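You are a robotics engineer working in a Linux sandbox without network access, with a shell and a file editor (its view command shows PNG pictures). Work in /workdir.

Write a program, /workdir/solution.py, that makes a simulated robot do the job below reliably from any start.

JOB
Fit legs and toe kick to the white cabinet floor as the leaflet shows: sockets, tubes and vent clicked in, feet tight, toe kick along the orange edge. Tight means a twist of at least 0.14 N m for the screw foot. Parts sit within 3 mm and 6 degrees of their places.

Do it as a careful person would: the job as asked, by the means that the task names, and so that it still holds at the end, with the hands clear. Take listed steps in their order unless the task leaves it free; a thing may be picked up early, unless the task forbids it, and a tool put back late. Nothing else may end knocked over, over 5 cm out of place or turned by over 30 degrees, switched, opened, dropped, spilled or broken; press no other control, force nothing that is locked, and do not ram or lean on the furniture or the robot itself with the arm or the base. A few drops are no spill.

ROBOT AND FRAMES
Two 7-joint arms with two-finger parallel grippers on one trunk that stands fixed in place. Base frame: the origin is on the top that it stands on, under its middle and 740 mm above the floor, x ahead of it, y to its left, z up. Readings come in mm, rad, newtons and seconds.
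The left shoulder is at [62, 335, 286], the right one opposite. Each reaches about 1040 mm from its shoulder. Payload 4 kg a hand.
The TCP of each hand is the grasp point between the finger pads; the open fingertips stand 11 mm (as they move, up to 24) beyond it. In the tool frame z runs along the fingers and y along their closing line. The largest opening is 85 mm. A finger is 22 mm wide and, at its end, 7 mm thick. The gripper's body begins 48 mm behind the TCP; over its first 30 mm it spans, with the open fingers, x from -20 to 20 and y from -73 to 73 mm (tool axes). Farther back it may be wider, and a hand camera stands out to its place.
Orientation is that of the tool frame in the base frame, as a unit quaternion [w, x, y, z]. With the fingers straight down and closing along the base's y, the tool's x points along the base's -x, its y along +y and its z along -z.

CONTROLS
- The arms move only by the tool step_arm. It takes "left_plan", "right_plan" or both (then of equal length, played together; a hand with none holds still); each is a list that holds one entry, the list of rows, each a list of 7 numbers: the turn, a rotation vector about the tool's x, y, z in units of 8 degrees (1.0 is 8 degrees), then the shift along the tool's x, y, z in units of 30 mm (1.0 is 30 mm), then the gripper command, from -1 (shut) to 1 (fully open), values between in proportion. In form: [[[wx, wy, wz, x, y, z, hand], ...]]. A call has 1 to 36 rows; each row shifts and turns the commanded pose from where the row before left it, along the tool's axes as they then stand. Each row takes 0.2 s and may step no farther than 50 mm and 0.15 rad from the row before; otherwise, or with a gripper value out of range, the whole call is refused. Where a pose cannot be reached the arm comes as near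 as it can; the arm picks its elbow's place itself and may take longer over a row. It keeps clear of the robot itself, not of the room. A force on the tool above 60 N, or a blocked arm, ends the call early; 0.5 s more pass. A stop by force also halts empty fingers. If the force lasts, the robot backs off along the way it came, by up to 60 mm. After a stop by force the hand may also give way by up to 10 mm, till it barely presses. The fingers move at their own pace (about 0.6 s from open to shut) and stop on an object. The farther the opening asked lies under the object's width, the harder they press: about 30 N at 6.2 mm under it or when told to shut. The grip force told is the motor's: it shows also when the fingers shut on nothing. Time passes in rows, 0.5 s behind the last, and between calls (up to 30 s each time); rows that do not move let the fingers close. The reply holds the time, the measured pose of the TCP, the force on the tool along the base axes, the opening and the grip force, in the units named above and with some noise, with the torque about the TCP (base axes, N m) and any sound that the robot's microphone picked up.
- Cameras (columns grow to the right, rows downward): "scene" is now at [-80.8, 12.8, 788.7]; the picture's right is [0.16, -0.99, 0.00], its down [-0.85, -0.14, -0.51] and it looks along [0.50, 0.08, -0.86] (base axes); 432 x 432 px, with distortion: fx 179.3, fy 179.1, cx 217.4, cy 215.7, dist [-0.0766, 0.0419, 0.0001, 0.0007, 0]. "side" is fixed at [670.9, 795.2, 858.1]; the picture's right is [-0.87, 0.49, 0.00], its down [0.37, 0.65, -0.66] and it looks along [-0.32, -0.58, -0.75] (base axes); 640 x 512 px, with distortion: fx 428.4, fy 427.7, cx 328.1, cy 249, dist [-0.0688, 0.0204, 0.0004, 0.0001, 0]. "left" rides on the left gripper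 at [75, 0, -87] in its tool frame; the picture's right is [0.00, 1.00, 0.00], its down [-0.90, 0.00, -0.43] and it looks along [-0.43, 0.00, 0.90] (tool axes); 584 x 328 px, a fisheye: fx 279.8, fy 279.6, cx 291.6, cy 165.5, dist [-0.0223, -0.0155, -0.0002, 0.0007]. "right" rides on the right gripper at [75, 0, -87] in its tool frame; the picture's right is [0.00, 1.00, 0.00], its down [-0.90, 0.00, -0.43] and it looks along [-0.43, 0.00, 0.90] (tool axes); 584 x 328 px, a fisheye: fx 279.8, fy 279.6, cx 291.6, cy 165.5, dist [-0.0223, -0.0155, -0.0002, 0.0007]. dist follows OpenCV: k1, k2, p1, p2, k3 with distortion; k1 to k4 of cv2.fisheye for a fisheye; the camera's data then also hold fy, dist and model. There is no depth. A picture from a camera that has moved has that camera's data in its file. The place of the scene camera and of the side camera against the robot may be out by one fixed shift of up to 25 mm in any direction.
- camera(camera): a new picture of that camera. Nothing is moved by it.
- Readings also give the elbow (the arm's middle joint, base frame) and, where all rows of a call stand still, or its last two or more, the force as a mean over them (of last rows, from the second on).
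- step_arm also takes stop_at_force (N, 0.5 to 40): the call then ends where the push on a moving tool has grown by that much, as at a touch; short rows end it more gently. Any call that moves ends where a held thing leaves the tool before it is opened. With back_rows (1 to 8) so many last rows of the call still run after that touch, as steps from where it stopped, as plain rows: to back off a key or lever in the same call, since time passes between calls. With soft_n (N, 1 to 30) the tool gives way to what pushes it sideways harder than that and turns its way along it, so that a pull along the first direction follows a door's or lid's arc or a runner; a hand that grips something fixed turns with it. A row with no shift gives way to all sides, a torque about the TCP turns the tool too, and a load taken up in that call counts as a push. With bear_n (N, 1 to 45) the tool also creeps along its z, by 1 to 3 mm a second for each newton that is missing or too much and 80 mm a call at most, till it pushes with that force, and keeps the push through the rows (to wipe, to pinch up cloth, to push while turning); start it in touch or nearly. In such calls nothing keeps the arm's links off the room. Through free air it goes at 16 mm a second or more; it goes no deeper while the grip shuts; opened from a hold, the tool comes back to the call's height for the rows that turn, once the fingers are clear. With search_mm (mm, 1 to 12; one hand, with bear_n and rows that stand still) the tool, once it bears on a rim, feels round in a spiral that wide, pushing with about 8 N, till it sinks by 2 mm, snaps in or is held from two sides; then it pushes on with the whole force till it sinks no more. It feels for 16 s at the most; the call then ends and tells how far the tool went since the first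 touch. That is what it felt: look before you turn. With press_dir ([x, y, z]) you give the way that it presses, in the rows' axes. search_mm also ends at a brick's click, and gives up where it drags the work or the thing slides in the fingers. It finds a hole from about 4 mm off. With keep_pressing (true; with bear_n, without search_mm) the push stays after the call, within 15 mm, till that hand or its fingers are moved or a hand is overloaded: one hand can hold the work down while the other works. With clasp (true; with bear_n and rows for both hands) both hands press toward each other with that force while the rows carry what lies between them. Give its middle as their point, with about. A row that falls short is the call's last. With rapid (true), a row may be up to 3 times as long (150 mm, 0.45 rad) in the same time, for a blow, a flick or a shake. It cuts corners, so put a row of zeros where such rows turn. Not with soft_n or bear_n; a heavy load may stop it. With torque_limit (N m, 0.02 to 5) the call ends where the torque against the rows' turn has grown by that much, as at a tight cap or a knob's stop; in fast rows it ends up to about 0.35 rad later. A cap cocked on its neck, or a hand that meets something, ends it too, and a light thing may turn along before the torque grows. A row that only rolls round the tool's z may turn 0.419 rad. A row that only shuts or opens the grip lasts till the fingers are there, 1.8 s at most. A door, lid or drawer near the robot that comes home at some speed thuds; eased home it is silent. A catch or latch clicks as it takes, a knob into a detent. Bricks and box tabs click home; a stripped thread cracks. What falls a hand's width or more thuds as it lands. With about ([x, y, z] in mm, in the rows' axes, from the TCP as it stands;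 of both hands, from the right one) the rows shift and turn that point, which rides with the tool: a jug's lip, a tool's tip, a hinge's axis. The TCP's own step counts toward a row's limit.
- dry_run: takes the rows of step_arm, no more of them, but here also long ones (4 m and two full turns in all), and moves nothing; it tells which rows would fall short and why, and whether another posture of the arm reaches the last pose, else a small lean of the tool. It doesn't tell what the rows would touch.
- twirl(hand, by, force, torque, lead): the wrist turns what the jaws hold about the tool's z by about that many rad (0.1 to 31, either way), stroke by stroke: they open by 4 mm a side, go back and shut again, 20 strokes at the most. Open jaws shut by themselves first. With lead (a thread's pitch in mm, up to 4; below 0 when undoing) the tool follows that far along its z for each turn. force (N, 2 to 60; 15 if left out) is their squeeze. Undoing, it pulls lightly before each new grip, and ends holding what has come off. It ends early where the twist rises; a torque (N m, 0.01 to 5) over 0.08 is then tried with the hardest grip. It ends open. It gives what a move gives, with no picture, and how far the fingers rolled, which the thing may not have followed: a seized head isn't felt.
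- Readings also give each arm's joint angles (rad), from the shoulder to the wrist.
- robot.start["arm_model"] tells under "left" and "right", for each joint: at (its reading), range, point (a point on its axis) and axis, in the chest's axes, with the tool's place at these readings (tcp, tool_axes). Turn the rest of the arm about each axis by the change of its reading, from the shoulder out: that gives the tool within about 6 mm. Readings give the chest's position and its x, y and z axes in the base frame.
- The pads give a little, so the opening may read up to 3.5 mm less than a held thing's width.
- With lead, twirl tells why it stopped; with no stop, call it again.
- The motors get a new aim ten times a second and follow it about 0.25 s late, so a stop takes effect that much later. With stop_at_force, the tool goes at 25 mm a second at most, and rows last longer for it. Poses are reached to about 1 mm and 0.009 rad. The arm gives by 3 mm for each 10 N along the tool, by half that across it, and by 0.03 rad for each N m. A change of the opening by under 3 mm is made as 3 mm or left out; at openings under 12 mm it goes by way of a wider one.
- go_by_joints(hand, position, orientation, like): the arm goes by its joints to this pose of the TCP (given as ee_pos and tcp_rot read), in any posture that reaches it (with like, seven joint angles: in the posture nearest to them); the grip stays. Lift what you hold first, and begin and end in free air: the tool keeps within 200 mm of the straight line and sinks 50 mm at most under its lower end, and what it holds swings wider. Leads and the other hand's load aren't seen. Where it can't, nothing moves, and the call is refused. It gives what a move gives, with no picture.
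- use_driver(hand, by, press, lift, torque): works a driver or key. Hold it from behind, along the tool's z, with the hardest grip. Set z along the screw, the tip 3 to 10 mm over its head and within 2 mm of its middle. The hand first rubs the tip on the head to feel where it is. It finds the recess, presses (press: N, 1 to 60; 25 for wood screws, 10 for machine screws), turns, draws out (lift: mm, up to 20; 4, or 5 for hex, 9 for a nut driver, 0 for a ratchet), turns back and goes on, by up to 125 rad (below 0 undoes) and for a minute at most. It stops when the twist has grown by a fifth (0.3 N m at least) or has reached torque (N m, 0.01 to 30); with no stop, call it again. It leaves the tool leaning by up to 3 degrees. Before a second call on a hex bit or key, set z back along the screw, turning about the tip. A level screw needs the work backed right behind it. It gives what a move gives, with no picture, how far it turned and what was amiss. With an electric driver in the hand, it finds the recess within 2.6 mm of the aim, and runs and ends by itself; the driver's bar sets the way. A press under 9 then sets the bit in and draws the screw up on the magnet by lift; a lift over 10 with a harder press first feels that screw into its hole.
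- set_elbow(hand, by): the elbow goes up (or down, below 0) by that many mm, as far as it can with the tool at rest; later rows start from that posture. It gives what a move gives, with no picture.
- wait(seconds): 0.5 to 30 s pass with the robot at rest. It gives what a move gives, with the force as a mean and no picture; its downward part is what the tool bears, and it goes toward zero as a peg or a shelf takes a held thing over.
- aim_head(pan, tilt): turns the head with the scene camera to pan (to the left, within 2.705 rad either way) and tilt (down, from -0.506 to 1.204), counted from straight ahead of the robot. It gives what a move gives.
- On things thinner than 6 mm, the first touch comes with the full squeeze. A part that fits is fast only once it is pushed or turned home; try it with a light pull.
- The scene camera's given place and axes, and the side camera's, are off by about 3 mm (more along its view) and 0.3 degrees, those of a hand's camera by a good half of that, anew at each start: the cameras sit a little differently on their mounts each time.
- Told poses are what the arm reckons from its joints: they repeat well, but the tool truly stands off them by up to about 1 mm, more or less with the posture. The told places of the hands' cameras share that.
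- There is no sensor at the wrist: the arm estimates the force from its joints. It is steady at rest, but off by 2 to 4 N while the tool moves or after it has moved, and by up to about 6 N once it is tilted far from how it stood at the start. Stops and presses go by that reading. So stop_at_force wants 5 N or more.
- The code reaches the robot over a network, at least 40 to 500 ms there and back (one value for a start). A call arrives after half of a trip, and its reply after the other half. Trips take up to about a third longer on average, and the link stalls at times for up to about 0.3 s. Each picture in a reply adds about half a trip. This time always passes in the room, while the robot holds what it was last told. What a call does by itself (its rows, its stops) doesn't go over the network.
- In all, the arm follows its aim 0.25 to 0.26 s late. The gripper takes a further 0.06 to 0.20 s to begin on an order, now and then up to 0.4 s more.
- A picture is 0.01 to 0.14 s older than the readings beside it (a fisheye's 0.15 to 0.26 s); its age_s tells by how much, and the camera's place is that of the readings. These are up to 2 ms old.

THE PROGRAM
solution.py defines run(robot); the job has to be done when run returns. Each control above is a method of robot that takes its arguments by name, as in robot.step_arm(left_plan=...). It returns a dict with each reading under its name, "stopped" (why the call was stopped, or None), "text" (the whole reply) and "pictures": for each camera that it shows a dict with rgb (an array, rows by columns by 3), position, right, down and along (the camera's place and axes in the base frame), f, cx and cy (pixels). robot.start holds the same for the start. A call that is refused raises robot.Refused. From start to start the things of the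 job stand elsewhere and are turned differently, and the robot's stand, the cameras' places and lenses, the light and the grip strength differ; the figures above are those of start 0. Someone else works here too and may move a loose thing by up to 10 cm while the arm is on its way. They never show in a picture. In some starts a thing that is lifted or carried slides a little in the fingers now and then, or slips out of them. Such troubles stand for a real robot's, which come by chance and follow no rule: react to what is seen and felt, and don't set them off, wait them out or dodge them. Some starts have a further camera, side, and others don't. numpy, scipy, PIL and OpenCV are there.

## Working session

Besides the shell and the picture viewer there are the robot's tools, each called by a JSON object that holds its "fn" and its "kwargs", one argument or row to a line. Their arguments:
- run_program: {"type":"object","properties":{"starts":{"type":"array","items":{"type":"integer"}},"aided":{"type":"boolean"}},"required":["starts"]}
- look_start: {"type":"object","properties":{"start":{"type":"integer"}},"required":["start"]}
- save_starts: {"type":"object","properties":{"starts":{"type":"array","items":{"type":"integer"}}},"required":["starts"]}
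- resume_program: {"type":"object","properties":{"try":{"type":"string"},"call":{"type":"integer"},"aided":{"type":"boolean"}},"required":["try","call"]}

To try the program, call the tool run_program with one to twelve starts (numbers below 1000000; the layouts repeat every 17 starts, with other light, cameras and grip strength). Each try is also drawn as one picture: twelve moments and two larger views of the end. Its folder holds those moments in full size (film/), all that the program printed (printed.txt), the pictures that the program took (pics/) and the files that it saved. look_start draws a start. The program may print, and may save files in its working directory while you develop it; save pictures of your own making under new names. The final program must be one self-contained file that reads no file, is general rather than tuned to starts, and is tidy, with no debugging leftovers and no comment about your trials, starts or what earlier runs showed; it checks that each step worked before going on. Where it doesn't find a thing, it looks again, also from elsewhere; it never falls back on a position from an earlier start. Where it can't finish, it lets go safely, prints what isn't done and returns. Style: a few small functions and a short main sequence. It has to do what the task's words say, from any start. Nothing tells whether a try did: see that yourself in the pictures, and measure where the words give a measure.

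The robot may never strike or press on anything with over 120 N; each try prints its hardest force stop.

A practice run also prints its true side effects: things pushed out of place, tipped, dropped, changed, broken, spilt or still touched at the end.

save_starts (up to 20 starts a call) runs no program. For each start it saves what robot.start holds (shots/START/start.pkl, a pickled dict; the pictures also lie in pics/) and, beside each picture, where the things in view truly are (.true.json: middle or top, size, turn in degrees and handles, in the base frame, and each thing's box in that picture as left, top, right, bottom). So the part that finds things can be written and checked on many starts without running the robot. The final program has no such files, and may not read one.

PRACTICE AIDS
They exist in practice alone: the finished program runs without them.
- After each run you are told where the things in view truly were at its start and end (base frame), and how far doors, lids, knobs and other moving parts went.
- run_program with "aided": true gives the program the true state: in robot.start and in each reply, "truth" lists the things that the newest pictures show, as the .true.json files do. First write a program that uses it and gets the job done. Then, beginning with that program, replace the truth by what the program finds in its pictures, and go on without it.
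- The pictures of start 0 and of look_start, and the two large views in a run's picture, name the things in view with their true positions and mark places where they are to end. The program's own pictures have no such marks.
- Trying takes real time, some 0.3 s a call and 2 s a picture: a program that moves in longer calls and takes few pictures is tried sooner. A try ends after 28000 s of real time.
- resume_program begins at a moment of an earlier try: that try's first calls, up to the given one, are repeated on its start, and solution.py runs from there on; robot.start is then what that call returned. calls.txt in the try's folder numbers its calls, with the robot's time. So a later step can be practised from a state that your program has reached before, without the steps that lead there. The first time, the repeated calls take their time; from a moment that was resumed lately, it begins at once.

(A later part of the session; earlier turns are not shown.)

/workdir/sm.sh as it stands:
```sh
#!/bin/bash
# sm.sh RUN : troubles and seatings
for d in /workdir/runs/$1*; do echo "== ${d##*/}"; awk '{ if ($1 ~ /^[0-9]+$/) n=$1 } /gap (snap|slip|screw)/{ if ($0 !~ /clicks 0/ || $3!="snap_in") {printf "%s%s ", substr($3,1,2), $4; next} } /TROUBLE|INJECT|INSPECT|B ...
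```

{"fn": "run_program", "kwargs": {
  "starts": [102,103,104,105,106,107,108,109,110,111,112,113],
  "aided": true
}}

```text
start 102: the program ran to its end; ended at 1836 s after 596 calls; force stops 0; side effects: none; picture: runs/033_start102/film.png
truly, at the start (base frame, mm): cabinet floor middle [350.0, 147.0, 9.0], turned -82.0 degrees; toe kick clip middle [420.0, 456.0, 14.0], turned 112.0 degrees; toe kick clip middle [396.0, 645.0, 14.0], turned -13.0 degrees; toe kick board middle [515.0, -170.0, 50.0], turned -90.0 degrees; leg socket middle [137.0, 174.0, 19.0], turned -8.0 degrees; leg tube middle [265.0, -236.0, 15.0], turned -38.0 degrees; screw foot middle [138.0, -153.0, 22.0], turned 24.0 degrees; leg socket middle [135.0, 435.0, 19.0], turned 111.0 degrees; leg tube middle [136.0, 81.0, 15.0], turned -136.0 degrees; screw foot middle [211.0, -371.0, 22.0], turned -49.0 degrees; leg socket middle [162.0, 336.0, 19.0], turned 75.0 degrees; leg tube middle [244.0, -116.0, 15.0], turned 134.0 degrees; screw foot middle [369.0, -283.0, 22.0], turned -63.0 degrees; leg socket middle [256.0, 416.0, 19.0], turned 129.0 degrees; leg tube middle [311.0, -140.0, 15.0], turned 79.0 degrees; screw foot middle [364.0, -383.0, 22.0], turned -57.0 degrees
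truly, at the end (base frame, mm): cabinet floor middle [357.0, 139.0, 9.0], turned -77.0 degrees; toe kick clip middle [318.0, 2.0, 32.0], turned -77.0 degrees; toe kick clip middle [263.0, 245.0, 32.0], turned -78.0 degrees; toe kick board middle [262.0, 120.0, 66.0], turned -77.0 degrees; leg socket middle [327.0, 4.0, 26.0], turned -77.0 degrees; leg tube middle [388.0, 274.0, 62.0], turned -107.0 degrees; screw foot middle [388.0, 275.0, 93.0], turned 157.0 degrees; leg socket middle [442.0, 30.0, 26.0], turned -77.0 degrees; leg tube middle [273.0, 248.0, 62.0], turned -47.0 degrees; screw foot middle [273.0, 248.0, 93.0], turned -34.0 degrees; leg socket middle [273.0, 248.0, 26.0], turned 103.0 degrees; leg tube middle [327.0, 4.0, 62.0], turned -122.0 degrees; screw foot middle [327.0, 4.0, 93.0], turned -33.0 degrees; leg socket middle [388.0, 274.0, 26.0], turned 103.0 degrees; leg tube middle [442.0, 30.0, 62.0], turned -138.0 degrees; screw foot middle [442.0, 30.0, 93.0], turned -43.0 degrees

start 103: the program ran to its end; ended at 1587 s after 514 calls; force stops 0; side effects: none; picture: runs/033_start103/film.png
truly, at the start (base frame, mm): cabinet floor middle [274.0, 170.0, 9.0], turned -90.0 degrees; toe kick clip middle [345.0, 504.0, 14.0], turned 86.0 degrees; toe kick clip middle [481.0, 585.0, 14.0], turned 40.0 degrees; toe kick board middle [465.0, -120.0, 50.0], turned -90.0 degrees; leg socket middle [50.0, 485.0, 19.0], turned 24.0 degrees; leg tube middle [222.0, -342.0, 15.0], turned 129.0 degrees; screw foot middle [102.0, 6.0, 22.0], turned -31.0 degrees; leg socket middle [162.0, 483.0, 19.0], turned 128.0 degrees; leg tube middle [62.0, -96.0, 15.0], turned -82.0 degrees; screw foot middle [520.0, -83.0, 22.0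], turned 15.0 degrees; leg socket middle [104.0, 221.0, 19.0], turned -161.0 degrees; leg tube middle [159.0, -85.0, 15.0], turned -62.0 degrees; screw foot middle [263.0, -77.0, 22.0], turned 162.0 degrees; leg socket middle [257.0, 464.0, 19.0], turned 101.0 degrees; leg tube middle [100.0, -205.0, 15.0], turned -26.0 degrees; screw foot middle [330.0, -252.0, 22.0], turned -170.0 degrees
truly, at the end (base frame, mm): cabinet floor middle [266.0, 167.0, 9.0], turned -95.0 degrees; toe kick clip middle [210.0, 297.0, 32.0], turned -95.0 degrees; toe kick clip middle [188.0, 47.0, 32.0], turned -95.0 degrees; toe kick board middle [171.0, 176.0, 66.0], turned 85.0 degrees; leg socket middle [315.0, 37.0, 26.0], turned -5.0 degrees; leg tube middle [219.0, 296.0, 62.0], turned -80.0 degrees; screw foot middle [219.0, 296.0, 93.0], turned -107.0 degrees; leg socket middle [198.0, 47.0, 26.0], turned 175.0 degrees; leg tube middle [336.0, 287.0, 62.0], turned 84.0 degrees; screw foot middle [315.0, 38.0, 93.0], turned -34.0 degrees; leg socket middle [219.0, 296.0, 26.0], turned 175.0 degrees; leg tube middle [315.0, 38.0, 62.0], turned -124.0 degrees; screw foot middle [199.0, 47.0, 93.0], turned 145.0 degrees; leg socket middle [336.0, 287.0, 26.0], turned 85.0 degrees; leg tube middle [198.0, 47.0, 62.0], turned 130.0 degrees; screw foot middle [336.0, 287.0, 93.0], turned -169.0 degrees

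start 104: the program ran to its end; ended at 1547 s after 506 calls; force stops 0; side effects: none; picture: runs/033_start104/film.png
truly, at the start (base frame, mm): cabinet floor middle [338.0, -10.0, 9.0], turned -87.0 degrees; toe kick clip middle [425.0, 284.0, 14.0], turned -85.0 degrees; toe kick clip middle [565.0, 394.0, 14.0], turned 1.0 degrees; toe kick board middle [515.0, -270.0, 50.0], turned -90.0 degrees; leg socket middle [86.0, 140.0, 19.0], turned 51.0 degrees; leg tube middle [317.0, -506.0, 15.0], turned -125.0 degrees; screw foot middle [139.0, 15.0, 22.0], turned -159.0 degrees; leg socket middle [194.0, 324.0, 19.0], turned 10.0 degrees; leg tube middle [577.0, -142.0, 15.0], turned -9.0 degrees; screw foot middle [22.0, -234.0, 22.0], turned 43.0 degrees; leg socket middle [317.0, 276.0, 19.0], turned 163.0 degrees; leg tube middle [217.0, -424.0, 15.0], turned -124.0 degrees; screw foot middle [76.0, -110.0, 22.0], turned 169.0 degrees; leg socket middle [321.0, 359.0, 19.0], turned 94.0 degrees; leg tube middle [161.0, -259.0, 15.0], turned 144.0 degrees; screw foot middle [361.0, -384.0, 22.0], turned 64.0 degrees
truly, at the end (base frame, mm): cabinet floor middle [332.0, -9.0, 9.0], turned -89.0 degrees; toe kick clip middle [259.0, 114.0, 32.0], turned -89.0 degrees; toe kick clip middle [264.0, -136.0, 32.0], turned -89.0 degrees; toe kick board middle [233.0, -12.0, 66.0], turned -89.0 degrees; leg socket middle [394.0, -133.0, 26.0], turned 91.0 degrees; leg tube middle [388.0, 117.0, 62.0], turned -88.0 degrees; screw foot middle [271.0, 114.0, 93.0], turned 160.0 degrees; leg socket middle [276.0, -136.0, 26.0], turned 1.0 degrees; leg tube middle [394.0, -133.0, 62.0], turned 77.0 degrees; screw foot middle [388.0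, 117.0, 93.0], turned 122.0 degrees; leg socket middle [389.0, 117.0, 26.0], turned -179.0 degrees; leg tube middle [271.0, 114.0, 62.0], turned -30.0 degrees; screw foot middle [277.0, -136.0, 93.0], turned -173.0 degrees; leg socket middle [271.0, 114.0, 26.0], turned 91.0 degrees; leg tube middle [276.0, -136.0, 62.0], turned 17.0 degrees; screw foot middle [394.0, -133.0, 93.0], turned 142.0 degrees

start 105: the program ran to its end; ended at 1763 s after 545 calls; force stops 0; side effects: none; picture: runs/033_start105/film.png
truly, at the start (base frame, mm): cabinet floor middle [341.0, -185.0, 9.0], turned -90.0 degrees; toe kick clip middle [441.0, 105.0, 14.0], turned -90.0 degrees; toe kick clip middle [364.0, 198.0, 14.0], turned -91.0 degrees; toe kick board middle [515.0, -470.0, 50.0], turned -90.0 degrees; leg socket middle [111.0, 69.0, 19.0], turned -74.0 degrees; leg tube middle [91.0, -475.0, 15.0], turned 46.0 degrees; screw foot middle [606.0, -441.0, 22.0], turned 140.0 degrees; leg socket middle [233.0, 62.0, 19.0], turned 144.0 degrees; leg tube middle [255.0, -577.0, 15.0], turned -52.0 degrees; screw foot middle [431.0, -616.0, 22.0], turned -148.0 degrees; leg socket middle [316.0, 50.0, 19.0], turned 91.0 degrees; leg tube middle [160.0, -691.0, 15.0], turned 175.0 degrees; screw foot middle [329.0, -680.0, 22.0], turned 173.0 degrees; leg socket middle [425.0, 288.0, 19.0], turned -47.0 degrees; leg tube middle [317.0, -516.0, 38.0], turned 146.0 degrees; screw foot middle [288.0, -414.0, 22.0], turned 73.0 degrees
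truly, at the end (base frame, mm): cabinet floor middle [340.0, -185.0, 9.0], turned -91.0 degrees; toe kick clip middle [269.0, -311.0, 32.0], turned -91.0 degrees; toe kick clip middle [273.0, -60.0, 32.0], turned -91.0 degrees; toe kick board middle [243.0, -185.0, 66.0], turned -91.0 degrees; leg socket middle [398.0, -311.0, 26.0], turned -1.0 degrees; leg tube middle [280.0, -309.0, 62.0], turned -107.0 degrees; screw foot middle [401.0, -62.0, 93.0], turned -130.0 degrees; leg socket middle [283.0, -59.0, 26.0], turned 89.0 degrees; leg tube middle [283.0, -59.0, 62.0], turned 104.0 degrees; screw foot middle [283.0, -58.0, 93.0], turned -85.0 degrees; leg socket middle [401.0, -61.0, 26.0], turned 89.0 degrees; leg tube middle [401.0, -61.0, 62.0], turned 119.0 degrees; screw foot middle [398.0, -312.0, 93.0], turned -173.0 degrees; leg socket middle [280.0, -309.0, 26.0], turned -91.0 degrees; leg tube middle [398.0, -311.0, 62.0], turned 145.0 degrees; screw foot middle [280.0, -310.0, 93.0], turned 121.0 degrees

start 106: the program ran to its end; ended at 1710 s after 552 calls; force stops 0; side effects: none; picture: runs/033_start106/film.png
truly, at the start (base frame, mm): cabinet floor middle [274.0, 170.0, 9.0], turned -90.0 degrees; toe kick clip middle [342.0, 417.0, 14.0], turned -163.0 degrees; toe kick clip middle [466.0, 532.0, 14.0], turned 88.0 degrees; toe kick board middle [465.0, -120.0, 50.0], turned -90.0 degrees; leg socket middle [148.0, 609.0, 19.0], turned -127.0 degrees; leg tube middle [349.0, -358.0, 15.0], turned -147.0 degrees; screw foot middle [598.0, -75.0, 22.0], turned 90.0 degrees; leg socket middle [254.0, 449.0, 19.0], turned -161.0 degrees; leg tube middle [91.0, 108.0, 15.0], turned -104.0 degrees; screw foot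 middle [262.0, -156.0, 22.0], turned 91.0 degrees; leg socket middle [330.0, 559.0, 19.0], turned 169.0 degrees; leg tube middle [174.0, -54.0, 15.0], turned -73.0 degrees; screw foot middle [521.0, -28.0, 22.0], turned -116.0 degrees; leg socket middle [109.0, 439.0, 19.0], turned -72.0 degrees; leg tube middle [424.0, -250.0, 15.0], turned 86.0 degrees; screw foot middle [383.0, -163.0, 22.0], turned -90.0 degrees
truly, at the end (base frame, mm): cabinet floor middle [274.0, 171.0, 9.0], turned -90.0 degrees; toe kick clip middle [205.0, 296.0, 32.0], turned -90.0 degrees; toe kick clip middle [205.0, 47.0, 32.0], turned -90.0 degrees; toe kick board middle [176.0, 170.0, 66.0], turned -90.0 degrees; leg socket middle [333.0, 46.0, 26.0], turned -90.0 degrees; leg tube middle [334.0, 296.0, 62.0], turned -152.0 degrees; screw foot middle [333.0, 46.0, 93.0], turned 34.0 degrees; leg socket middle [215.0, 46.0, 26.0], turned 180.0 degrees; leg tube middle [217.0, 297.0, 62.0], turned -91.0 degrees; screw foot middle [215.0, 46.0, 93.0], turned 123.0 degrees; leg socket middle [334.0, 296.0, 26.0], turned 180.0 degrees; leg tube middle [333.0, 46.0, 62.0], turned -135.0 degrees; screw foot middle [216.0, 297.0, 93.0], turned -97.0 degrees; leg socket middle [217.0, 296.0, 26.0], turned 180.0 degrees; leg tube middle [215.0, 46.0, 62.0], turned -180.0 degrees; screw foot middle [334.0, 296.0, 93.0], turned 16.0 degrees

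start 107: the program ran to its end; ended at 1731 s after 586 calls; force stops 0; side effects: none; picture: runs/033_start107/film.png
truly, at the start (base frame, mm): cabinet floor middle [324.0, 20.0, 9.0], turned -90.0 degrees; toe kick clip middle [398.0, 257.0, 14.0], turned -80.0 degrees; toe kick clip middle [408.0, 417.0, 14.0], turned 60.0 degrees; toe kick board middle [515.0, -270.0, 50.0], turned -90.0 degrees; leg socket middle [155.0, 407.0, 19.0], turned -158.0 degrees; leg tube middle [380.0, -393.0, 15.0], turned -44.0 degrees; screw foot middle [99.0, 58.0, 22.0], turned 123.0 degrees; leg socket middle [295.0, 311.0, 19.0], turned 24.0 degrees; leg tube middle [213.0, -255.0, 15.0], turned -158.0 degrees; screw foot middle [567.0, -135.0, 22.0], turned 98.0 degrees; leg socket middle [44.0, 214.0, 19.0], turned -33.0 degrees; leg tube middle [303.0, -482.0, 15.0], turned -30.0 degrees; screw foot middle [244.0, -395.0, 22.0], turned 136.0 degrees; leg socket middle [157.0, 171.0, 19.0], turned -63.0 degrees; leg tube middle [593.0, -394.0, 15.0], turned -57.0 degrees; screw foot middle [606.0, -222.0, 22.0], turned 35.0 degrees
truly, at the end (base frame, mm): cabinet floor middle [323.0, 21.0, 9.0], turned -90.0 degrees; toe kick clip middle [253.0, 145.0, 32.0], turned -90.0 degrees; toe kick clip middle [254.0, -105.0, 32.0], turned -90.0 degrees; toe kick board middle [225.0, 21.0, 66.0], turned -90.0 degrees; leg socket middle [266.0, -104.0, 26.0], turned -90.0 degrees; leg tube middle [264.0, 145.0, 62.0], turned -89.0 degrees; screw foot middle [264.0, 144.0, 93.0], turned 80.0 degrees; leg socket middle [382.0, 146.0, 26.0], turned 0.0 degrees; leg tube middle [266.0, -104.0, 62.0], turned 75.0 degrees; screw foot middle [382.0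, 146.0, 93.0], turned 115.0 degrees; leg socket middle [383.0, -104.0, 26.0], turned -90.0 degrees; leg tube middle [382.0, 146.0, 62.0], turned -149.0 degrees; screw foot middle [267.0, -103.0, 93.0], turned 122.0 degrees; leg socket middle [264.0, 145.0, 26.0], turned -90.0 degrees; leg tube middle [383.0, -104.0, 62.0], turned 105.0 degrees; screw foot middle [383.0, -103.0, 93.0], turned 39.0 degrees

start 108: the program did not end by itself; ended at 516 s after 233 calls; force stops 0; side effects: none; picture: runs/033_start108/film.png
truly, at the start (base frame, mm): cabinet floor middle [324.0, 20.0, 9.0], turned -90.0 degrees; toe kick clip middle [457.0, 307.0, 14.0], turned -90.0 degrees; toe kick clip middle [441.0, 491.0, 14.0], turned 177.0 degrees; toe kick board middle [476.0, -267.0, 44.0], turned -89.0 degrees; leg socket middle [246.0, 355.0, 19.0], turned -169.0 degrees; leg tube middle [135.0, -80.0, 15.0], turned -179.0 degrees; screw foot middle [304.0, -323.0, 22.0], turned 50.0 degrees; leg socket middle [174.0, 442.0, 19.0], turned -110.0 degrees; leg tube middle [427.0, -492.0, 15.0], turned 160.0 degrees; screw foot middle [569.0, -224.0, 22.0], turned -63.0 degrees; leg socket middle [277.0, 270.0, 19.0], turned 94.0 degrees; leg tube middle [127.0, -228.0, 15.0], turned -168.0 degrees; screw foot middle [672.0, -209.0, 22.0], turned -70.0 degrees; leg socket middle [323.0, 364.0, 19.0], turned -86.0 degrees; leg tube middle [58.0, -408.0, 15.0], turned 6.0 degrees; screw foot middle [376.0, -406.0, 22.0], turned -15.0 degrees
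truly, at the end (base frame, mm): cabinet floor middle [324.0, 20.0, 9.0], turned -90.0 degrees; toe kick clip middle [255.0, 146.0, 32.0], turned -90.0 degrees; toe kick clip middle [254.0, -105.0, 32.0], turned -90.0 degrees; toe kick board middle [476.0, -267.0, 44.0], turned -89.0 degrees; leg socket middle [266.0, -105.0, 26.0], turned -90.0 degrees; leg tube middle [384.0, -105.0, 62.0], turned 91.0 degrees; screw foot middle [304.0, -323.0, 22.0], turned 50.0 degrees; leg socket middle [384.0, -105.0, 26.0], turned 90.0 degrees; leg tube middle [427.0, -492.0, 15.0], turned 160.0 degrees; screw foot middle [569.0, -224.0, 22.0], turned -63.0 degrees; leg socket middle [266.0, 145.0, 26.0], turned 90.0 degrees; leg tube middle [127.0, -228.0, 15.0], turned -168.0 degrees; screw foot middle [672.0, -209.0, 22.0], turned -70.0 degrees; leg socket middle [384.0, 145.0, 26.0], turned -90.0 degrees; leg tube middle [58.0, -408.0, 15.0], turned 6.0 degrees; screw foot middle [376.0, -406.0, 22.0], turned -15.0 degrees

start 109: the program ran to its end; ended at 1516 s after 481 calls; force stops 0; side effects: none; picture: runs/033_start109/film.png
truly, at the start (base frame, mm): cabinet floor middle [340.0, 110.0, 9.0], turned -89.0 degrees; toe kick clip middle [404.0, 354.0, 14.0], turned 69.0 degrees; toe kick clip middle [445.0, 478.0, 14.0], turned -59.0 degrees; toe kick board middle [515.0, -170.0, 50.0], turned -90.0 degrees; leg socket middle [145.0, 215.0, 19.0], turned -178.0 degrees; leg tube middle [234.0, -349.0, 15.0], turned 107.0 degrees; screw foot middle [139.0, -119.0, 22.0], turned -176.0 degrees; leg socket middle [266.0, 396.0, 19.0], turned -132.0 degrees; leg tube middle [299.0, -162.0, 15.0], turned 102.0 degrees; screw foot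 middle [133.0, -23.0, 22.0], turned 23.0 degrees; leg socket middle [524.0, 586.0, 19.0], turned -81.0 degrees; leg tube middle [131.0, 60.0, 15.0], turned -156.0 degrees; screw foot middle [223.0, -215.0, 22.0], turned 133.0 degrees; leg socket middle [97.0, 422.0, 19.0], turned 99.0 degrees; leg tube middle [327.0, -336.0, 15.0], turned 66.0 degrees; screw foot middle [421.0, -313.0, 22.0], turned 82.0 degrees
truly, at the end (base frame, mm): cabinet floor middle [339.0, 111.0, 9.0], turned -92.0 degrees; toe kick clip middle [268.0, -12.0, 32.0], turned -91.0 degrees; toe kick clip middle [274.0, 238.0, 32.0], turned -91.0 degrees; toe kick board middle [242.0, 113.0, 66.0], turned 89.0 degrees; leg socket middle [284.0, 238.0, 26.0], turned 178.0 degrees; leg tube middle [284.0, 237.0, 62.0], turned 44.0 degrees; screw foot middle [283.0, 236.0, 93.0], turned -100.0 degrees; leg socket middle [278.0, -12.0, 26.0], turned 178.0 degrees; leg tube middle [403.0, 235.0, 62.0], turned 74.0 degrees; screw foot middle [278.0, -13.0, 93.0], turned 23.0 degrees; leg socket middle [403.0, 235.0, 26.0], turned -92.0 degrees; leg tube middle [278.0, -13.0, 62.0], turned -121.0 degrees; screw foot middle [403.0, 235.0, 93.0], turned 147.0 degrees; leg socket middle [396.0, -15.0, 26.0], turned -92.0 degrees; leg tube middle [396.0, -15.0, 62.0], turned -121.0 degrees; screw foot middle [396.0, -15.0, 93.0], turned 81.0 degrees

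start 110: the program ran to its end; ended at 1799 s after 587 calls; force stops 0; side effects: none; picture: runs/033_start110/film.png
truly, at the start (base frame, mm): cabinet floor middle [322.0, -75.0, 9.0], turned -90.0 degrees; toe kick clip middle [85.0, 134.0, 14.0], turned -170.0 degrees; toe kick clip middle [531.0, 297.0, 14.0], turned 8.0 degrees; toe kick board middle [515.0, -370.0, 50.0], turned -90.0 degrees; leg socket middle [390.0, 178.0, 19.0], turned 167.0 degrees; leg tube middle [78.0, -439.0, 15.0], turned -126.0 degrees; screw foot middle [367.0, -347.0, 22.0], turned -90.0 degrees; leg socket middle [290.0, 174.0, 19.0], turned 102.0 degrees; leg tube middle [170.0, -489.0, 15.0], turned -89.0 degrees; screw foot middle [386.0, -557.0, 22.0], turned 19.0 degrees; leg socket middle [160.0, -104.0, 19.0], turned 98.0 degrees; leg tube middle [148.0, -316.0, 15.0], turned 113.0 degrees; screw foot middle [274.0, -512.0, 22.0], turned -95.0 degrees; leg socket middle [332.0, 305.0, 19.0], turned -49.0 degrees; leg tube middle [261.0, -385.0, 15.0], turned 63.0 degrees; screw foot middle [571.0, -250.0, 22.0], turned -37.0 degrees
truly, at the end (base frame, mm): cabinet floor middle [329.0, -79.0, 9.0], turned -91.0 degrees; toe kick clip middle [257.0, -204.0, 32.0], turned -91.0 degrees; toe kick clip middle [262.0, 46.0, 32.0], turned -91.0 degrees; toe kick board middle [231.0, -79.0, 66.0], turned -91.0 degrees; leg socket middle [269.0, -203.0, 26.0], turned 179.0 degrees; leg tube middle [269.0, -204.0, 62.0], turned -31.0 degrees; screw foot middle [391.0, 44.0, 93.0], turned -45.0 degrees; leg socket middle [391.0, 45.0, 26.0], turned 89.0 degrees; leg tube middle [391.0, 44.0, 62.0], turned 134.0 degrees; screw foot middle [388.0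, -206.0, 93.0], turned 19.0 degrees; leg socket middle [273.0, 46.0, 26.0], turned 89.0 degrees; leg tube middle [388.0, -205.0, 62.0], turned -1.0 degrees; screw foot middle [272.0, 46.0, 93.0], turned -78.0 degrees; leg socket middle [388.0, -205.0, 26.0], turned 179.0 degrees; leg tube middle [273.0, 46.0, 62.0], turned -121.0 degrees; screw foot middle [269.0, -204.0, 94.0], turned -19.0 degrees

start 111: the program ran to its end; ended at 1430 s after 479 calls; force stops 0; side effects: none; picture: runs/033_start111/film.png
truly, at the start (base frame, mm): cabinet floor middle [333.0, 155.0, 9.0], turned -87.0 degrees; toe kick clip middle [423.0, 410.0, 14.0], turned -82.0 degrees; toe kick clip middle [507.0, 539.0, 14.0], turned 170.0 degrees; toe kick board middle [515.0, -170.0, 50.0], turned -90.0 degrees; leg socket middle [143.0, 324.0, 19.0], turned -179.0 degrees; leg tube middle [302.0, -236.0, 15.0], turned -50.0 degrees; screw foot middle [160.0, -24.0, 22.0], turned -68.0 degrees; leg socket middle [323.0, 461.0, 19.0], turned 60.0 degrees; leg tube middle [185.0, -260.0, 15.0], turned 36.0 degrees; screw foot middle [419.0, -326.0, 22.0], turned 85.0 degrees; leg socket middle [126.0, 431.0, 19.0], turned -3.0 degrees; leg tube middle [219.0, -390.0, 15.0], turned -73.0 degrees; screw foot middle [298.0, -137.0, 22.0], turned 115.0 degrees; leg socket middle [236.0, 435.0, 19.0], turned 25.0 degrees; leg tube middle [74.0, -95.0, 15.0], turned 68.0 degrees; screw foot middle [592.0, -172.0, 22.0], turned 16.0 degrees
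truly, at the end (base frame, mm): cabinet floor middle [332.0, 155.0, 9.0], turned -87.0 degrees; toe kick clip middle [268.0, 27.0, 32.0], turned -87.0 degrees; toe kick clip middle [256.0, 276.0, 32.0], turned -87.0 degrees; toe kick board middle [233.0, 150.0, 66.0], turned -87.0 degrees; leg socket middle [268.0, 277.0, 26.0], turned -177.0 degrees; leg tube middle [280.0, 28.0, 62.0], turned -132.0 degrees; screw foot middle [280.0, 28.0, 93.0], turned -45.0 degrees; leg socket middle [386.0, 283.0, 26.0], turned 3.0 degrees; leg tube middle [398.0, 34.0, 62.0], turned -133.0 degrees; screw foot middle [267.0, 277.0, 93.0], turned -134.0 degrees; leg socket middle [280.0, 27.0, 26.0], turned -87.0 degrees; leg tube middle [386.0, 283.0, 62.0], turned -103.0 degrees; screw foot middle [399.0, 34.0, 93.0], turned 120.0 degrees; leg socket middle [398.0, 33.0, 26.0], turned 3.0 degrees; leg tube middle [267.0, 277.0, 62.0], turned -71.0 degrees; screw foot middle [385.0, 283.0, 93.0], turned -172.0 degrees

start 112: the program ran to its end; ended at 1884 s after 650 calls; force stops 0; side effects: none; picture: runs/033_start112/film.png
truly, at the start (base frame, mm): cabinet floor middle [315.0, 148.0, 9.0], turned -88.0 degrees; toe kick clip middle [412.0, 442.0, 14.0], turned 21.0 degrees; toe kick clip middle [590.0, 514.0, 14.0], turned -124.0 degrees; toe kick board middle [478.0, -193.0, 44.0], turned -87.0 degrees; leg socket middle [152.0, 394.0, 19.0], turned -86.0 degrees; leg tube middle [319.0, -302.0, 15.0], turned 158.0 degrees; screw foot middle [280.0, -420.0, 22.0], turned -9.0 degrees; leg socket middle [97.0, 212.0, 19.0], turned -139.0 degrees; leg tube middle [159.0, -222.0, 15.0], turned 120.0 degrees; screw foot middle [179.0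, -124.0, 22.0], turned 61.0 degrees; leg socket middle [281.0, 386.0, 19.0], turned 24.0 degrees; leg tube middle [593.0, -182.0, 15.0], turned -60.0 degrees; screw foot middle [402.0, -288.0, 22.0], turned -161.0 degrees; leg socket middle [225.0, 467.0, 19.0], turned 104.0 degrees; leg tube middle [269.0, -146.0, 15.0], turned -131.0 degrees; screw foot middle [566.0, -97.0, 22.0], turned -83.0 degrees
truly, at the end (base frame, mm): cabinet floor middle [314.0, 149.0, 9.0], turned -89.0 degrees; toe kick clip middle [245.0, 23.0, 32.0], turned -89.0 degrees; toe kick clip middle [242.0, 273.0, 32.0], turned -89.0 degrees; toe kick board middle [214.0, 149.0, 66.0], turned 91.0 degrees; leg socket middle [257.0, 23.0, 26.0], turned -89.0 degrees; leg tube middle [371.0, 275.0, 62.0], turned 29.0 degrees; screw foot middle [254.0, 273.0, 93.0], turned -38.0 degrees; leg socket middle [254.0, 273.0, 26.0], turned -179.0 degrees; leg tube middle [254.0, 273.0, 62.0], turned 46.0 degrees; screw foot middle [258.0, 24.0, 93.0], turned 64.0 degrees; leg socket middle [372.0, 275.0, 26.0], turned 1.0 degrees; leg tube middle [375.0, 25.0, 62.0], turned 120.0 degrees; screw foot middle [371.0, 275.0, 93.0], turned -24.0 degrees; leg socket middle [375.0, 25.0, 26.0], turned 1.0 degrees; leg tube middle [258.0, 24.0, 62.0], turned 76.0 degrees; screw foot middle [375.0, 25.0, 93.0], turned -124.0 degrees

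start 113: the program ran to its end; ended at 1727 s after 549 calls; force stops 0; side effects: none; picture: runs/033_start113/film.png
truly, at the start (base frame, mm): cabinet floor middle [324.0, 120.0, 9.0], turned -90.0 degrees; toe kick clip middle [427.0, 355.0, 14.0], turned -93.0 degrees; toe kick clip middle [546.0, 509.0, 14.0], turned -36.0 degrees; toe kick board middle [515.0, -170.0, 50.0], turned -90.0 degrees; leg socket middle [126.0, 490.0, 19.0], turned 73.0 degrees; leg tube middle [296.0, -254.0, 15.0], turned -26.0 degrees; screw foot middle [80.0, -186.0, 22.0], turned 5.0 degrees; leg socket middle [227.0, 382.0, 19.0], turned -144.0 degrees; leg tube middle [438.0, -308.0, 15.0], turned 36.0 degrees; screw foot middle [685.0, -108.0, 22.0], turned 8.0 degrees; leg socket middle [136.0, 206.0, 19.0], turned 148.0 degrees; leg tube middle [157.0, -359.0, 15.0], turned -97.0 degrees; screw foot middle [591.0, -162.0, 22.0], turned 128.0 degrees; leg socket middle [336.0, 406.0, 19.0], turned -17.0 degrees; leg tube middle [128.0, -48.0, 15.0], turned -91.0 degrees; screw foot middle [346.0, -355.0, 22.0], turned 146.0 degrees
truly, at the end (base frame, mm): cabinet floor middle [316.0, 117.0, 9.0], turned -96.0 degrees; toe kick clip middle [235.0, 0.0, 32.0], turned -96.0 degrees; toe kick clip middle [263.0, 249.0, 32.0], turned -96.0 degrees; toe kick board middle [221.0, 128.0, 66.0], turned 84.0 degrees; leg tube middle [389.0, 235.0, 62.0], turned -111.0 degrees; screw foot middle [272.0, 247.0, 93.0], turned 1.0 degrees; leg socket middle [272.0, 248.0, 26.0], turned 174.0 degrees; leg tube middle [272.0, 248.0, 62.0], turned -111.0 degrees; screw foot middle [388.0, 235.0, 93.0], turned 49.0 degrees; leg socket middle [362.0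, -13.0, 26.0], turned 84.0 degrees; leg tube middle [245.0, -1.0, 62.0], turned 84.0 degrees; screw foot middle [363.0, -12.0, 93.0], turned 137.0 degrees; leg socket middle [389.0, 235.0, 26.0], turned -6.0 degrees; leg tube middle [363.0, -13.0, 62.0], turned 56.0 degrees; screw foot middle [245.0, -1.0, 93.0], turned 173.0 degrees; air vent middle [221.0, 128.0, 91.0], turned 84.0 degrees
```

```bash
cd /workdir; ./sm.sh 033; ls runs/033_start108; tail -5 runs/033_start108/printed.txt; tail -15 runs/033_start108/log.txt | cut -c1-220; tail -5 runs/033_start108/calls.txt | cut -c1-200
```

```text
== 033_start102
[srch 71] sn(-1.0,-3.6,-1.1) sn(0.3,0.2,-0.0) 
119: the socket has slipped out
132: ranked gap INSPECT 0.58(270,244,33,u0.97) 0.24(270,244,36,u-1.00) socket(270.9,244.9,33.8) yaw10.9 up0.97 T(0.9,0.9,-1.2) y103.0 t14 
sn(-0.4,-0.4,-0.1) sn(0.1,-0.6,0.0) sl(0.3,-0.7,2.6) [srch 219] sl(3.3,-2.6,4.9) sn(0.4,-0.2,1.0) [srch 270] sn(0.2,0.7,0.1) sn(-0.9,1.0,-0.3) 
347: it found no way there; nothing moved
sn(0.1,0.3,-0.9) sc(-1.6,0.4,2.5) sc(-1.7,-0.9,2.4) sc(0.4,2.6,0.4) sc(-0.2,-0.8,3.1) sl(0.0,0.4,3.8) 
500: measure_board gap measured (-98.5,1.3,21.7)  clip(-71.0,-125.2,32.0) y-1 t0  clip(-67.7,124.4,32.0) y-1 t0 board(-98.0,2.1,66.0) y-1 t0 [7s]
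ev-3.3 
514: it found no way there; nothing moved
ev1.8 
540: the fingers did not get hold of the vent
544: measure_board gap measured (-98.4,1.3,21.7)  clip(-71.0,-125.2,32.0) y-1 t0  clip(-67.7,124.4,32.0) y-1 t0 board(-98.0,2.1,66.0) y-1 t0 [7s]
ev0.0 ev0.0 ev0.4 ev0.9 sn(0.5,1.9,-0.9) 
594: measure_board gap measured (-97.3,1.5,21.7)  clip(-68.8,-124.7,32.0) y0 t0  clip(-67.7,124.4,32.0) y-1 t0 board(-96.8,2.9,66.0) y0 t0 [6s]
594: PRINT All parts are fitted.

== 033_start103
sn(-0.0,0.4,0.1) [srch 94] sn(1.5,0.4,-0.1) sn(-0.2,0.3,0.0) sn(-0.4,0.0,-0.5) sl(-0.2,-0.1,0.2) sl(0.2,0.2,0.2) sn(-0.1,-0.5,1.0) sn(0.2,0.1,-0.6) sn(-0.6,0.5,-1.1) sn(-1.3,-0.5,-0.6) sc(0.0,0.3,2.9) sc(2.5,0.2,3.1) sc(0.6,2.6,2.4) sc(0.1,-0.9,2.6) sl(0.5,-0.6,0.4) 
437: measure_board gap measured (-98.5,0.2,21.7)  clip(-67.1,124.6,32.0) y0 t0  clip(-69.3,-125.5,32.0) y0 t0 board(-97.3,-0.5,66.0) y0 t0 [10s]
437: choose 6.9 left vent(434.2,295.1,9.5) yaw1.1 up0.00 fit=DRAG[-20.  40.] w0 toolz(0.00,0.00,-1.00) hold(-34,-0,19) [16s]
ev0.4 ev0.2 ev0.5 ev0.9 sn(1.0,2.8,-0.4) 
501: measure_board gap measured (-98.3,1.8,21.7)  clip(-68.2,125.5,32.0) y0 t0  clip(-67.3,-125.3,32.0) y0 t0 board(-95.5,1.7,66.0) y0 t0 [10s]
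512: measure_board gap measured (-98.1,0.2,21.7)  clip(-67.1,124.6,32.0) y0 t0  clip(-67.2,-126.3,32.0) y0 t0 board(-95.4,0.7,66.0) y0 t0 [7s]
512: PRINT All parts are fitted.

== 033_start104
sn(0.2,0.1,-0.2) [srch 92] sn(-3.6,1.8,-0.2) sn(0.5,-0.1,-0.3) sn(0.1,0.6,-0.3) sl(0.1,-0.8,0.4) sl(0.5,-0.1,0.2) sn(-0.0,0.6,-0.0) 
221: unseen gap BARE 0.11 
223: it found no way there; nothing moved
[srch 231] 
233: the tube did not click
264: ranked gap INSPECT 0.69(324,-4,55,u1.00) -0.66(343,-28,55,u-1.00) tube(324.6,-4.7,55.5) yaw0.0 up1.00 T(-0.4,0.3,-0.5) y-31.0 t0 
sn(0.3,-0.3,-0.3) sn(-0.8,-1.0,-0.6) sn(-0.3,-0.4,0.2) sc(-0.4,1.0,3.2) sc(-0.6,0.7,2.7) sc(-1.1,-0.5,2.8) sc(-0.9,2.4,2.9) sl(-0.2,-0.9,-0.1) 
479: measure_board gap measured (-98.8,0.0,21.7)  clip(-70.8,124.3,32.0) y0 t0  clip(-70.2,-125.8,32.0) y0 t0 board(-99.0,-1.3,66.0) y0 t0 [9s]
ev0.6 ev0.6 sn(0.4,-0.7,-0.2) 
504: measure_board gap measured (-99.2,0.2,21.7)  clip(-70.8,124.3,32.0) y0 t0  clip(-70.2,-125.8,32.0) y0 t0 board(-99.0,-1.3,66.0) y0 t0 [8s]
504: PRINT All parts are fitted.

== 033_start105
63: the fingers did not get hold of the socket
sn(0.4,0.0,-0.2) 
104: ranked gap INSPECT 0.65(293,97,18,u1.00) 0.31(293,97,18,u-1.00) socket(293.5,97.0,18.5) yaw0.0 up1.00 T(0.5,0.0,0.5) y91.0 t0 
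sn(-0.1,-0.1,-0.3) sn(-0.0,-0.9,0.0) [srch 163] 
165: the socket did not click
sn(-0.1,-0.6,0.1) sl(0.1,-0.6,0.0) sl(-0.2,-0.2,0.4) sn(0.2,-0.4,-0.5) sn(0.2,-0.3,0.6) sn(0.6,0.1,0.1) sn(0.7,-0.3,0.4) sc(-0.1,-0.5,2.9) sc(1.0,-0.5,2.2) sc(-0.8,1.4,3.1) sc(0.7,0.7,1.1) sl(0.7,-0.0,1.0) 
463: measure_board gap measured (-98.3,0.0,21.7)  clip(-68.8,-126.2,32.0) y0 t0  clip(-69.2,123.8,32.0) y0 t0 board(-98.0,0.3,66.0) y0 t0 [9s]
504: choose 0.8 left vent(484.9,-10.9,19.0) yaw-2.3 up1.00 fit=DRAG[-20.  80.] w0 toolz(0.00,-0.00,-1.00) hold(0,-0,62) [24s]
ev0.4 ev0.5 sn(0.6,-1.3,-1.8) 
543: measure_board gap measured (-98.1,-0.9,21.7)  clip(-68.8,-127.2,32.0) y0 t0  clip(-69.2,123.8,32.0) y0 t0 board(-97.0,-1.7,66.0) y0 t0 [7s]
543: PRINT All parts are fitted.

== 033_start106
sn(0.1,0.1,-0.5) sn(-0.1,0.1,-0.1) sn(0.2,0.6,0.1) sn(0.1,0.4,-0.7) sl(-0.3,0.2,-0.2) sl(-0.1,-0.4,0.1) sn(1.2,0.5,-0.7) sn(1.0,0.2,-1.1) sn(0.5,1.1,-1.0) 
288: choose 2.2 left tube(424.0,-246.5,15.7) yaw84.7 up0.00 T(0.0,3.5,0.7) y86.0 t90 fit=DRAG[-70. -10.] w0 toolz(0.00,0.00,-1.00) hold(-40,0,37) [40s]
328: ranked gap INSPECT 0.69(407,-253,15,u0.00) 0.53(407,-265,15,u0.00) tube(407.8,-253.3,15.7) yaw88.7 up0.00 T(-0.2,0.7,0.7) y178.0 t90 
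sn(-0.0,0.3,0.9) sc(0.1,1.5,2.7) sc(2.0,0.5,2.9) sc(0.3,0.5,2.6) sc(0.2,0.2,2.4) sl(0.3,0.2,-1.4) 
483: measure_board gap measured (-98.6,2.9,21.7)  clip(-68.0,125.0,32.0) y0 t0  clip(-70.0,-124.0,32.0) y0 t0 board(-98.0,4.0,66.0) y0 t0 [8s]
494: measure_board gap measured (-98.4,0.2,21.7)  clip(-68.0,125.0,32.0) y0 t0  clip(-69.0,-124.0,32.0) y0 t0 board(-98.0,1.0,66.0) y0 t0 [8s]
ev0.5 
507: it found no way there; nothing moved
ev1.4 ev1.5 ev0.8 sn(0.1,0.0,0.0) 
550: measure_board gap measured (-98.6,-1.7,21.7)  clip(-69.0,125.0,32.0) y0 t0  clip(-69.0,-124.0,32.0) y0 t0 board(-98.0,-1.0,66.0) y0 t0 [7s]
550: PRINT All parts are fitted.

== 033_start107
[srch 72] sn(-1.2,0.4,-0.3) sn(-0.5,-0.7,-0.2) sn(0.4,-0.3,0.1) sn(0.2,-0.5,-0.5) sl(0.4,0.7,0.3) sl(0.2,-0.6,0.1) sn(-0.5,-0.1,0.6) sn(0.4,0.2,-0.3) 
246: unseen gap BARE 0.43 
282: ranked gap INSPECT 0.73(333,318,37,u1.00) -0.26(324,335,7,u-0.12) tube(333.2,318.5,37.5) yaw0.0 up1.00 T(0.2,0.5,-0.5) y-120.0 t0 
sn(0.2,-0.2,-0.2) 
336: it found no way there; nothing moved
sn(-0.2,-1.4,0.9) sc(-1.0,0.2,2.9) sc(-0.8,-1.9,2.8) sc(-2.1,2.9,2.1) sc(-0.9,0.4,1.9) sl(1.0,0.1,-0.6) 
506: measure_board gap measured (-98.4,-1.8,21.7)  clip(-69.0,124.0,32.0) y0 t0  clip(-69.0,-126.0,32.0) y0 t0 board(-97.0,-2.0,66.0) y0 t0 [6s]
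517: measure_board gap measured (-98.5,1.1,21.7)  clip(-70.0,125.0,32.0) y0 t0  clip(-69.0,-126.0,32.0) y0 t0 board(-98.0,0.0,66.0) y0 t0 [8s]
ev-2.3 ev1.9 ev1.6 
554: it found no way there; nothing moved
ev2.5 sn(0.6,0.3,-0.2) 
573: measure_board gap measured (-98.8,3.7,21.7)  clip(-70.0,125.0,32.0) y0 t0  clip(-69.0,-126.0,32.0) y0 t0 board(-98.0,3.0,66.0) y0 t0 [8s]
584: measure_board gap measured (-98.9,1.1,21.7)  clip(-70.0,124.0,32.0) y0 t0  clip(-69.0,-126.0,32.0) y0 t0 board(-98.0,0.0,66.0) y0 t0 [7s]
584: PRINT All parts are fitted.

== 033_start108
sn(0.3,0.0,-0.1) sn(0.3,-0.1,-0.3) sn(0.5,-0.1,-0.0) 
130: it found no way there; nothing moved
sn(0.5,0.4,0.2) sl(-0.0,-0.2,0.2) sl(-0.1,0.3,0.3) sn(0.1,-0.4,-0.2) 

== 033_start109
sn(0.2,-0.1,-0.2) sn(0.3,-0.5,0.0) sn(0.2,0.0,0.0) sn(0.4,-0.4,-0.1) sl(0.8,-0.6,0.2) sl(-0.3,-0.1,0.1) sn(0.1,-0.0,-0.3) sn(0.3,0.2,0.0) sn(0.1,0.6,0.6) 
271: the fingers did not get hold of the tube
295: ranked gap INSPECT 0.64(155,126,15,u0.00) -0.46(147,124,15,u0.00) tube(155.4,126.3,15.7) yaw-121.2 up0.00 T(0.4,0.3,-0.3) y-31.0 t89 
sn(-0.1,0.0,-0.8) sc(-0.9,-0.1,3.1) sc(0.3,-0.3,3.1) sc(0.5,2.0,3.1) sc(2.5,-0.0,2.1) sl(-0.0,0.4,-1.4) 
453: measure_board gap measured (-98.3,-0.5,21.7)  clip(-66.7,-125.4,32.0) y1 t0  clip(-69.4,124.7,32.0) y1 t0 board(-97.0,-2.4,66.0) y1 t0 [7s]
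ev0.5 ev0.2 sn(0.5,-0.9,-0.2) 
480: measure_board gap measured (-98.1,-0.5,21.7)  clip(-66.7,-125.4,32.0) y1 t0  clip(-69.4,124.7,32.0) y1 t0 board(-97.0,-1.4,66.0) y1 t0 [7s]
480: PRINT All parts are fitted.

== 033_start110
sn(-0.5,-0.6,0.1) [srch 92] sn(3.6,-2.2,0.0) sn(-0.0,0.1,-0.1) sn(0.2,0.8,-0.4) sl(0.7,-0.3,0.3) sl(0.2,0.1,0.3) sn(-0.3,1.5,0.1) 
222: it found no way there; nothing moved
sn(-0.4,-0.6,0.9) [srch 255] sn(0.8,3.3,0.2) sn(0.7,0.1,-0.8) sc(-3.3,-1.0,3.1) sc(1.1,-1.7,3.6) sc(-0.6,-0.3,3.6) sc(-3.0,2.0,3.4) 
429: the toe kick does not go all the way down
sl(0.5,0.8,7.5) sl(0.2,0.6,7.5) sl(0.9,0.1,7.5) sl(0.3,1.0,7.4) sl(0.6,1.1,7.5) sl(0.5,-1.6,7.3) sl(0.4,-0.3,7.3) sl(-0.5,-0.0,1.0) 
495: measure_board gap measured (-98.6,0.4,21.7)  clip(-69.8,-126.2,32.0) y0 t0  clip(-69.2,123.8,32.0) y0 t0 board(-98.0,0.3,66.0) y0 t0 [8s]
495: choose 8.2 left vent(474.7,5.4,9.5) yaw-0.7 up0.00 fit=DRAG[ 0. 90.] w0 toolz(0.00,-0.00,-1.00) hold(-34,0,19) [14s]
ev0.3 
520: it found no way there; nothing moved
ev0.8 ev-2.0 ev2.4 ev0.2 ev1.4 sn(0.2,-1.3,-0.7) 
585: measure_board gap measured (-98.6,-1.2,21.7)  clip(-69.8,-126.2,32.0) y0 t0  clip(-69.2,123.8,32.0) y0 t0 board(-98.0,-1.7,66.0) y0 t0 [7s]
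585: PRINT All parts are fitted.

== 033_start111
sn(0.4,0.2,0.1) sn(0.2,0.1,-0.4) sn(-0.5,-0.3,0.1) sn(-1.2,0.4,0.7) sl(-0.3,-0.7,0.1) sl(-1.0,0.0,0.2) [srch 205] sn(2.4,2.2,0.5) [srch 230] sn(0.8,1.2,-0.0) sn(0.1,0.1,-0.2) sn(-0.6,-0.4,0.3) sc(1.3,-0.3,2.3) sc(0.2,1.4,2.5) sc(-0.8,-1.6,3.7) sc(0.1,-0.2,5.5) sl(-1.4,0.5,0.2) 
440: measure_board gap measured (-98.9,0.3,21.7)  clip(-70.7,-125.5,32.0) y0 t0  clip(-69.6,124.8,32.0) y0 t0 board(-99.1,1.2,66.0) y0 t0 [10s]
ev0.2 ev0.3 sn(0.4,2.8,-1.3) 
466: measure_board gap measured (-98.8,1.9,21.7)  clip(-70.6,-124.5,32.0) y0 t0  clip(-69.6,124.8,32.0) y0 t0 board(-98.0,2.1,66.0) y0 t0 [9s]
477: measure_board gap measured (-99.0,0.3,21.7)  clip(-70.6,-124.5,32.0) y0 t0  clip(-69.6,124.8,32.0) y0 t0 board(-99.1,0.2,66.0) y0 t0 [9s]
477: PRINT All parts are fitted.

== 033_start112
sn(0.5,0.3,-0.0) sn(0.9,-0.1,-0.0) sn(0.3,-0.1,-0.0) sn(-0.5,-0.6,-0.3) sl(-0.1,-0.5,-0.1) sl(-0.7,0.9,-0.0) sn(0.5,-0.1,-1.6) sn(-0.8,-0.6,-0.5) sn(-1.2,-1.3,-0.7) sn(-0.4,-1.4,-1.0) sc(-1.5,2.4,3.0) sc(0.3,-1.4,2.6) sc(-2.3,-0.3,1.9) sc(-1.0,-1.3,2.5) 
420: the fingers did not get hold of the toe kick
543: ranked gap INSPECT 0.58(478,-191,43,u1.00) 0.36(479,-220,43,u1.00) toe kick(478.1,-192.0,43.7) yaw3.2 up1.00 T(0.1,1.0,-0.3) y-87.0 t0 
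560: the toe kick does not go all the way down
sl(-0.3,1.4,12.8) sl(0.6,1.2,13.2) sl(0.6,-0.5,0.2) 
582: measure_board gap measured (-98.3,-0.2,21.7)  clip(-69.2,-124.8,32.0) y0 t0  clip(-66.8,126.2,32.0) y-1 t0 board(-97.0,0.7,66.0) y-1 t0 [7s]
ev1.0 
597: it found no way there; nothing moved
ev1.8 ev0.6 ev0.7 sn(0.0,1.8,-1.0) 
637: measure_board gap measured (-98.6,2.0,21.7)  clip(-70.2,-124.8,32.0) y0 t0  clip(-69.8,125.2,32.0) y0 t0 board(-99.0,2.7,66.0) y0 t0 [8s]
648: measure_board gap measured (-99.0,1.3,21.7)  clip(-71.2,-124.8,32.0) y0 t0  clip(-69.8,125.2,32.0) y0 t0 board(-100.0,1.7,66.0) y0 t0 [8s]
648: PRINT All parts are fitted.

== 033_start113
[srch 71] sn(2.0,-4.2,-0.2) [srch 91] sn(1.7,3.1,-0.5) sn(0.4,-0.0,-0.1) sn(-0.0,0.2,-0.2) sl(-0.7,0.7,0.3) sl(-0.2,0.1,0.2) sn(-0.3,-1.0,0.1) sn(0.9,1.2,-0.1) sn(0.1,-0.8,-0.9) sn(0.6,0.3,1.1) sc(-0.3,-1.6,1.4) sc(0.6,-0.4,1.3) sc(-1.4,0.7,1.8) sc(-0.6,0.2,2.4) sl(-0.0,1.4,-0.4) 
441: measure_board gap measured (-98.6,3.2,21.7)  clip(-69.4,-123.9,32.0) y0 t0  clip(-68.5,125.5,32.0) y0 t0 board(-97.9,3.8,66.0) y0 t0 [10s]
452: measure_board gap measured (-97.9,0.2,21.7)  clip(-69.4,-123.9,32.0) y0 t0  clip(-66.5,125.7,32.0) y0 t0 board(-96.5,-0.1,66.0) y-1 t0 [9s]
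452: choose 7.1 left vent(495.7,231.6,9.5) yaw7.8 up0.00 fit=DRAG[-20.  80.] w0 toolz(-0.00,-0.00,-1.00) hold(-33,0,19) [13s]
ev-0.7 ev0.6 ev-0.1 ev0.1 ev3.1 ev1.4 sn(0.0,1.3,-0.4) 
536: measure_board gap measured (-97.8,2.4,21.7)  clip(-68.4,-123.8,32.0) y-1 t0  clip(-66.5,125.7,32.0) y-1 t0 board(-96.8,2.9,66.0) y0 t0 [10s]
547: measure_board gap measured (-97.5,1.0,21.7)  clip(-68.3,-124.8,32.0) y0 t0  clip(-66.5,125.7,32.0) y0 t0 board(-95.6,1.0,66.0) y0 t0 [8s]
547: PRINT All parts are fitted.

calls.txt
film
film.png
log.txt
pics
printed.txt
solution.py
state_108.pk
state_119.pk
state_128.pk
state_144.pk
state_155.pk
state_167.pk
state_176.pk
state_188.pk
state_197.pk
state_206.pk
state_216.pk
state_233.pk
state_56.pk
state_65.pk
state_76.pk
state_85.pk
state_96.pk
223 500 go_b l (382.6,-92.4,257.7) F(0,-4,4) w30.7  
224 502 go_b l (382.7,-92.5,147.5) F(-0,-3,5) w30.7  
226 cam left
  . fit_resting 0.67 d(0.2,0.1,0.0) cabinet floor(324.4,19.8,9.0) yaw0.1 up1.00 T(0.4,-0.2,0.0) y-90.0 t0 
  . fit_resting 0.67 d(0.1,0.1,0.0) cabinet floor(324.3,19.8,9.0) yaw0.2 up1.00 T(0.3,-0.2,0.0) y-90.0 t0 
  . hover tube(382.7,-105.7,132.2) yaw-90.1 up1.00 T(0.7,0.3,0.2) y90.0 t0
227 506 step l (383.8,-91.9,99.1) F(0,-3,4) w30.7 stop=9 
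228 509 step l (383.5,-92.5,78.3) F(-1,-1,11) w30.7 stop=9 
229 511 step l (383.5,-92.0,77.0) F(-2,2,22) w30.7 bear=22 heard:snap
  . gap snap_in (0.1,-0.4,-0.2) clicks 1
230 513 step l (383.5,-91.9,77.0) F(0,-3,6) w40.8  
231 515 step l (382.9,-92.6,139.3) F(-0,-4,3) w40.8  
233 cam left
  . gap after tube(383.7,-105.1,62.0) yaw0.1 up1.00 T(-0.3,-0.1,0.0) y91.0 t0
  . state 233
224 511.3 s step_arm
225 513.1 s step_arm
226 515.1 s step_arm
227 516.1 s wait
228 516.2 s camera
```

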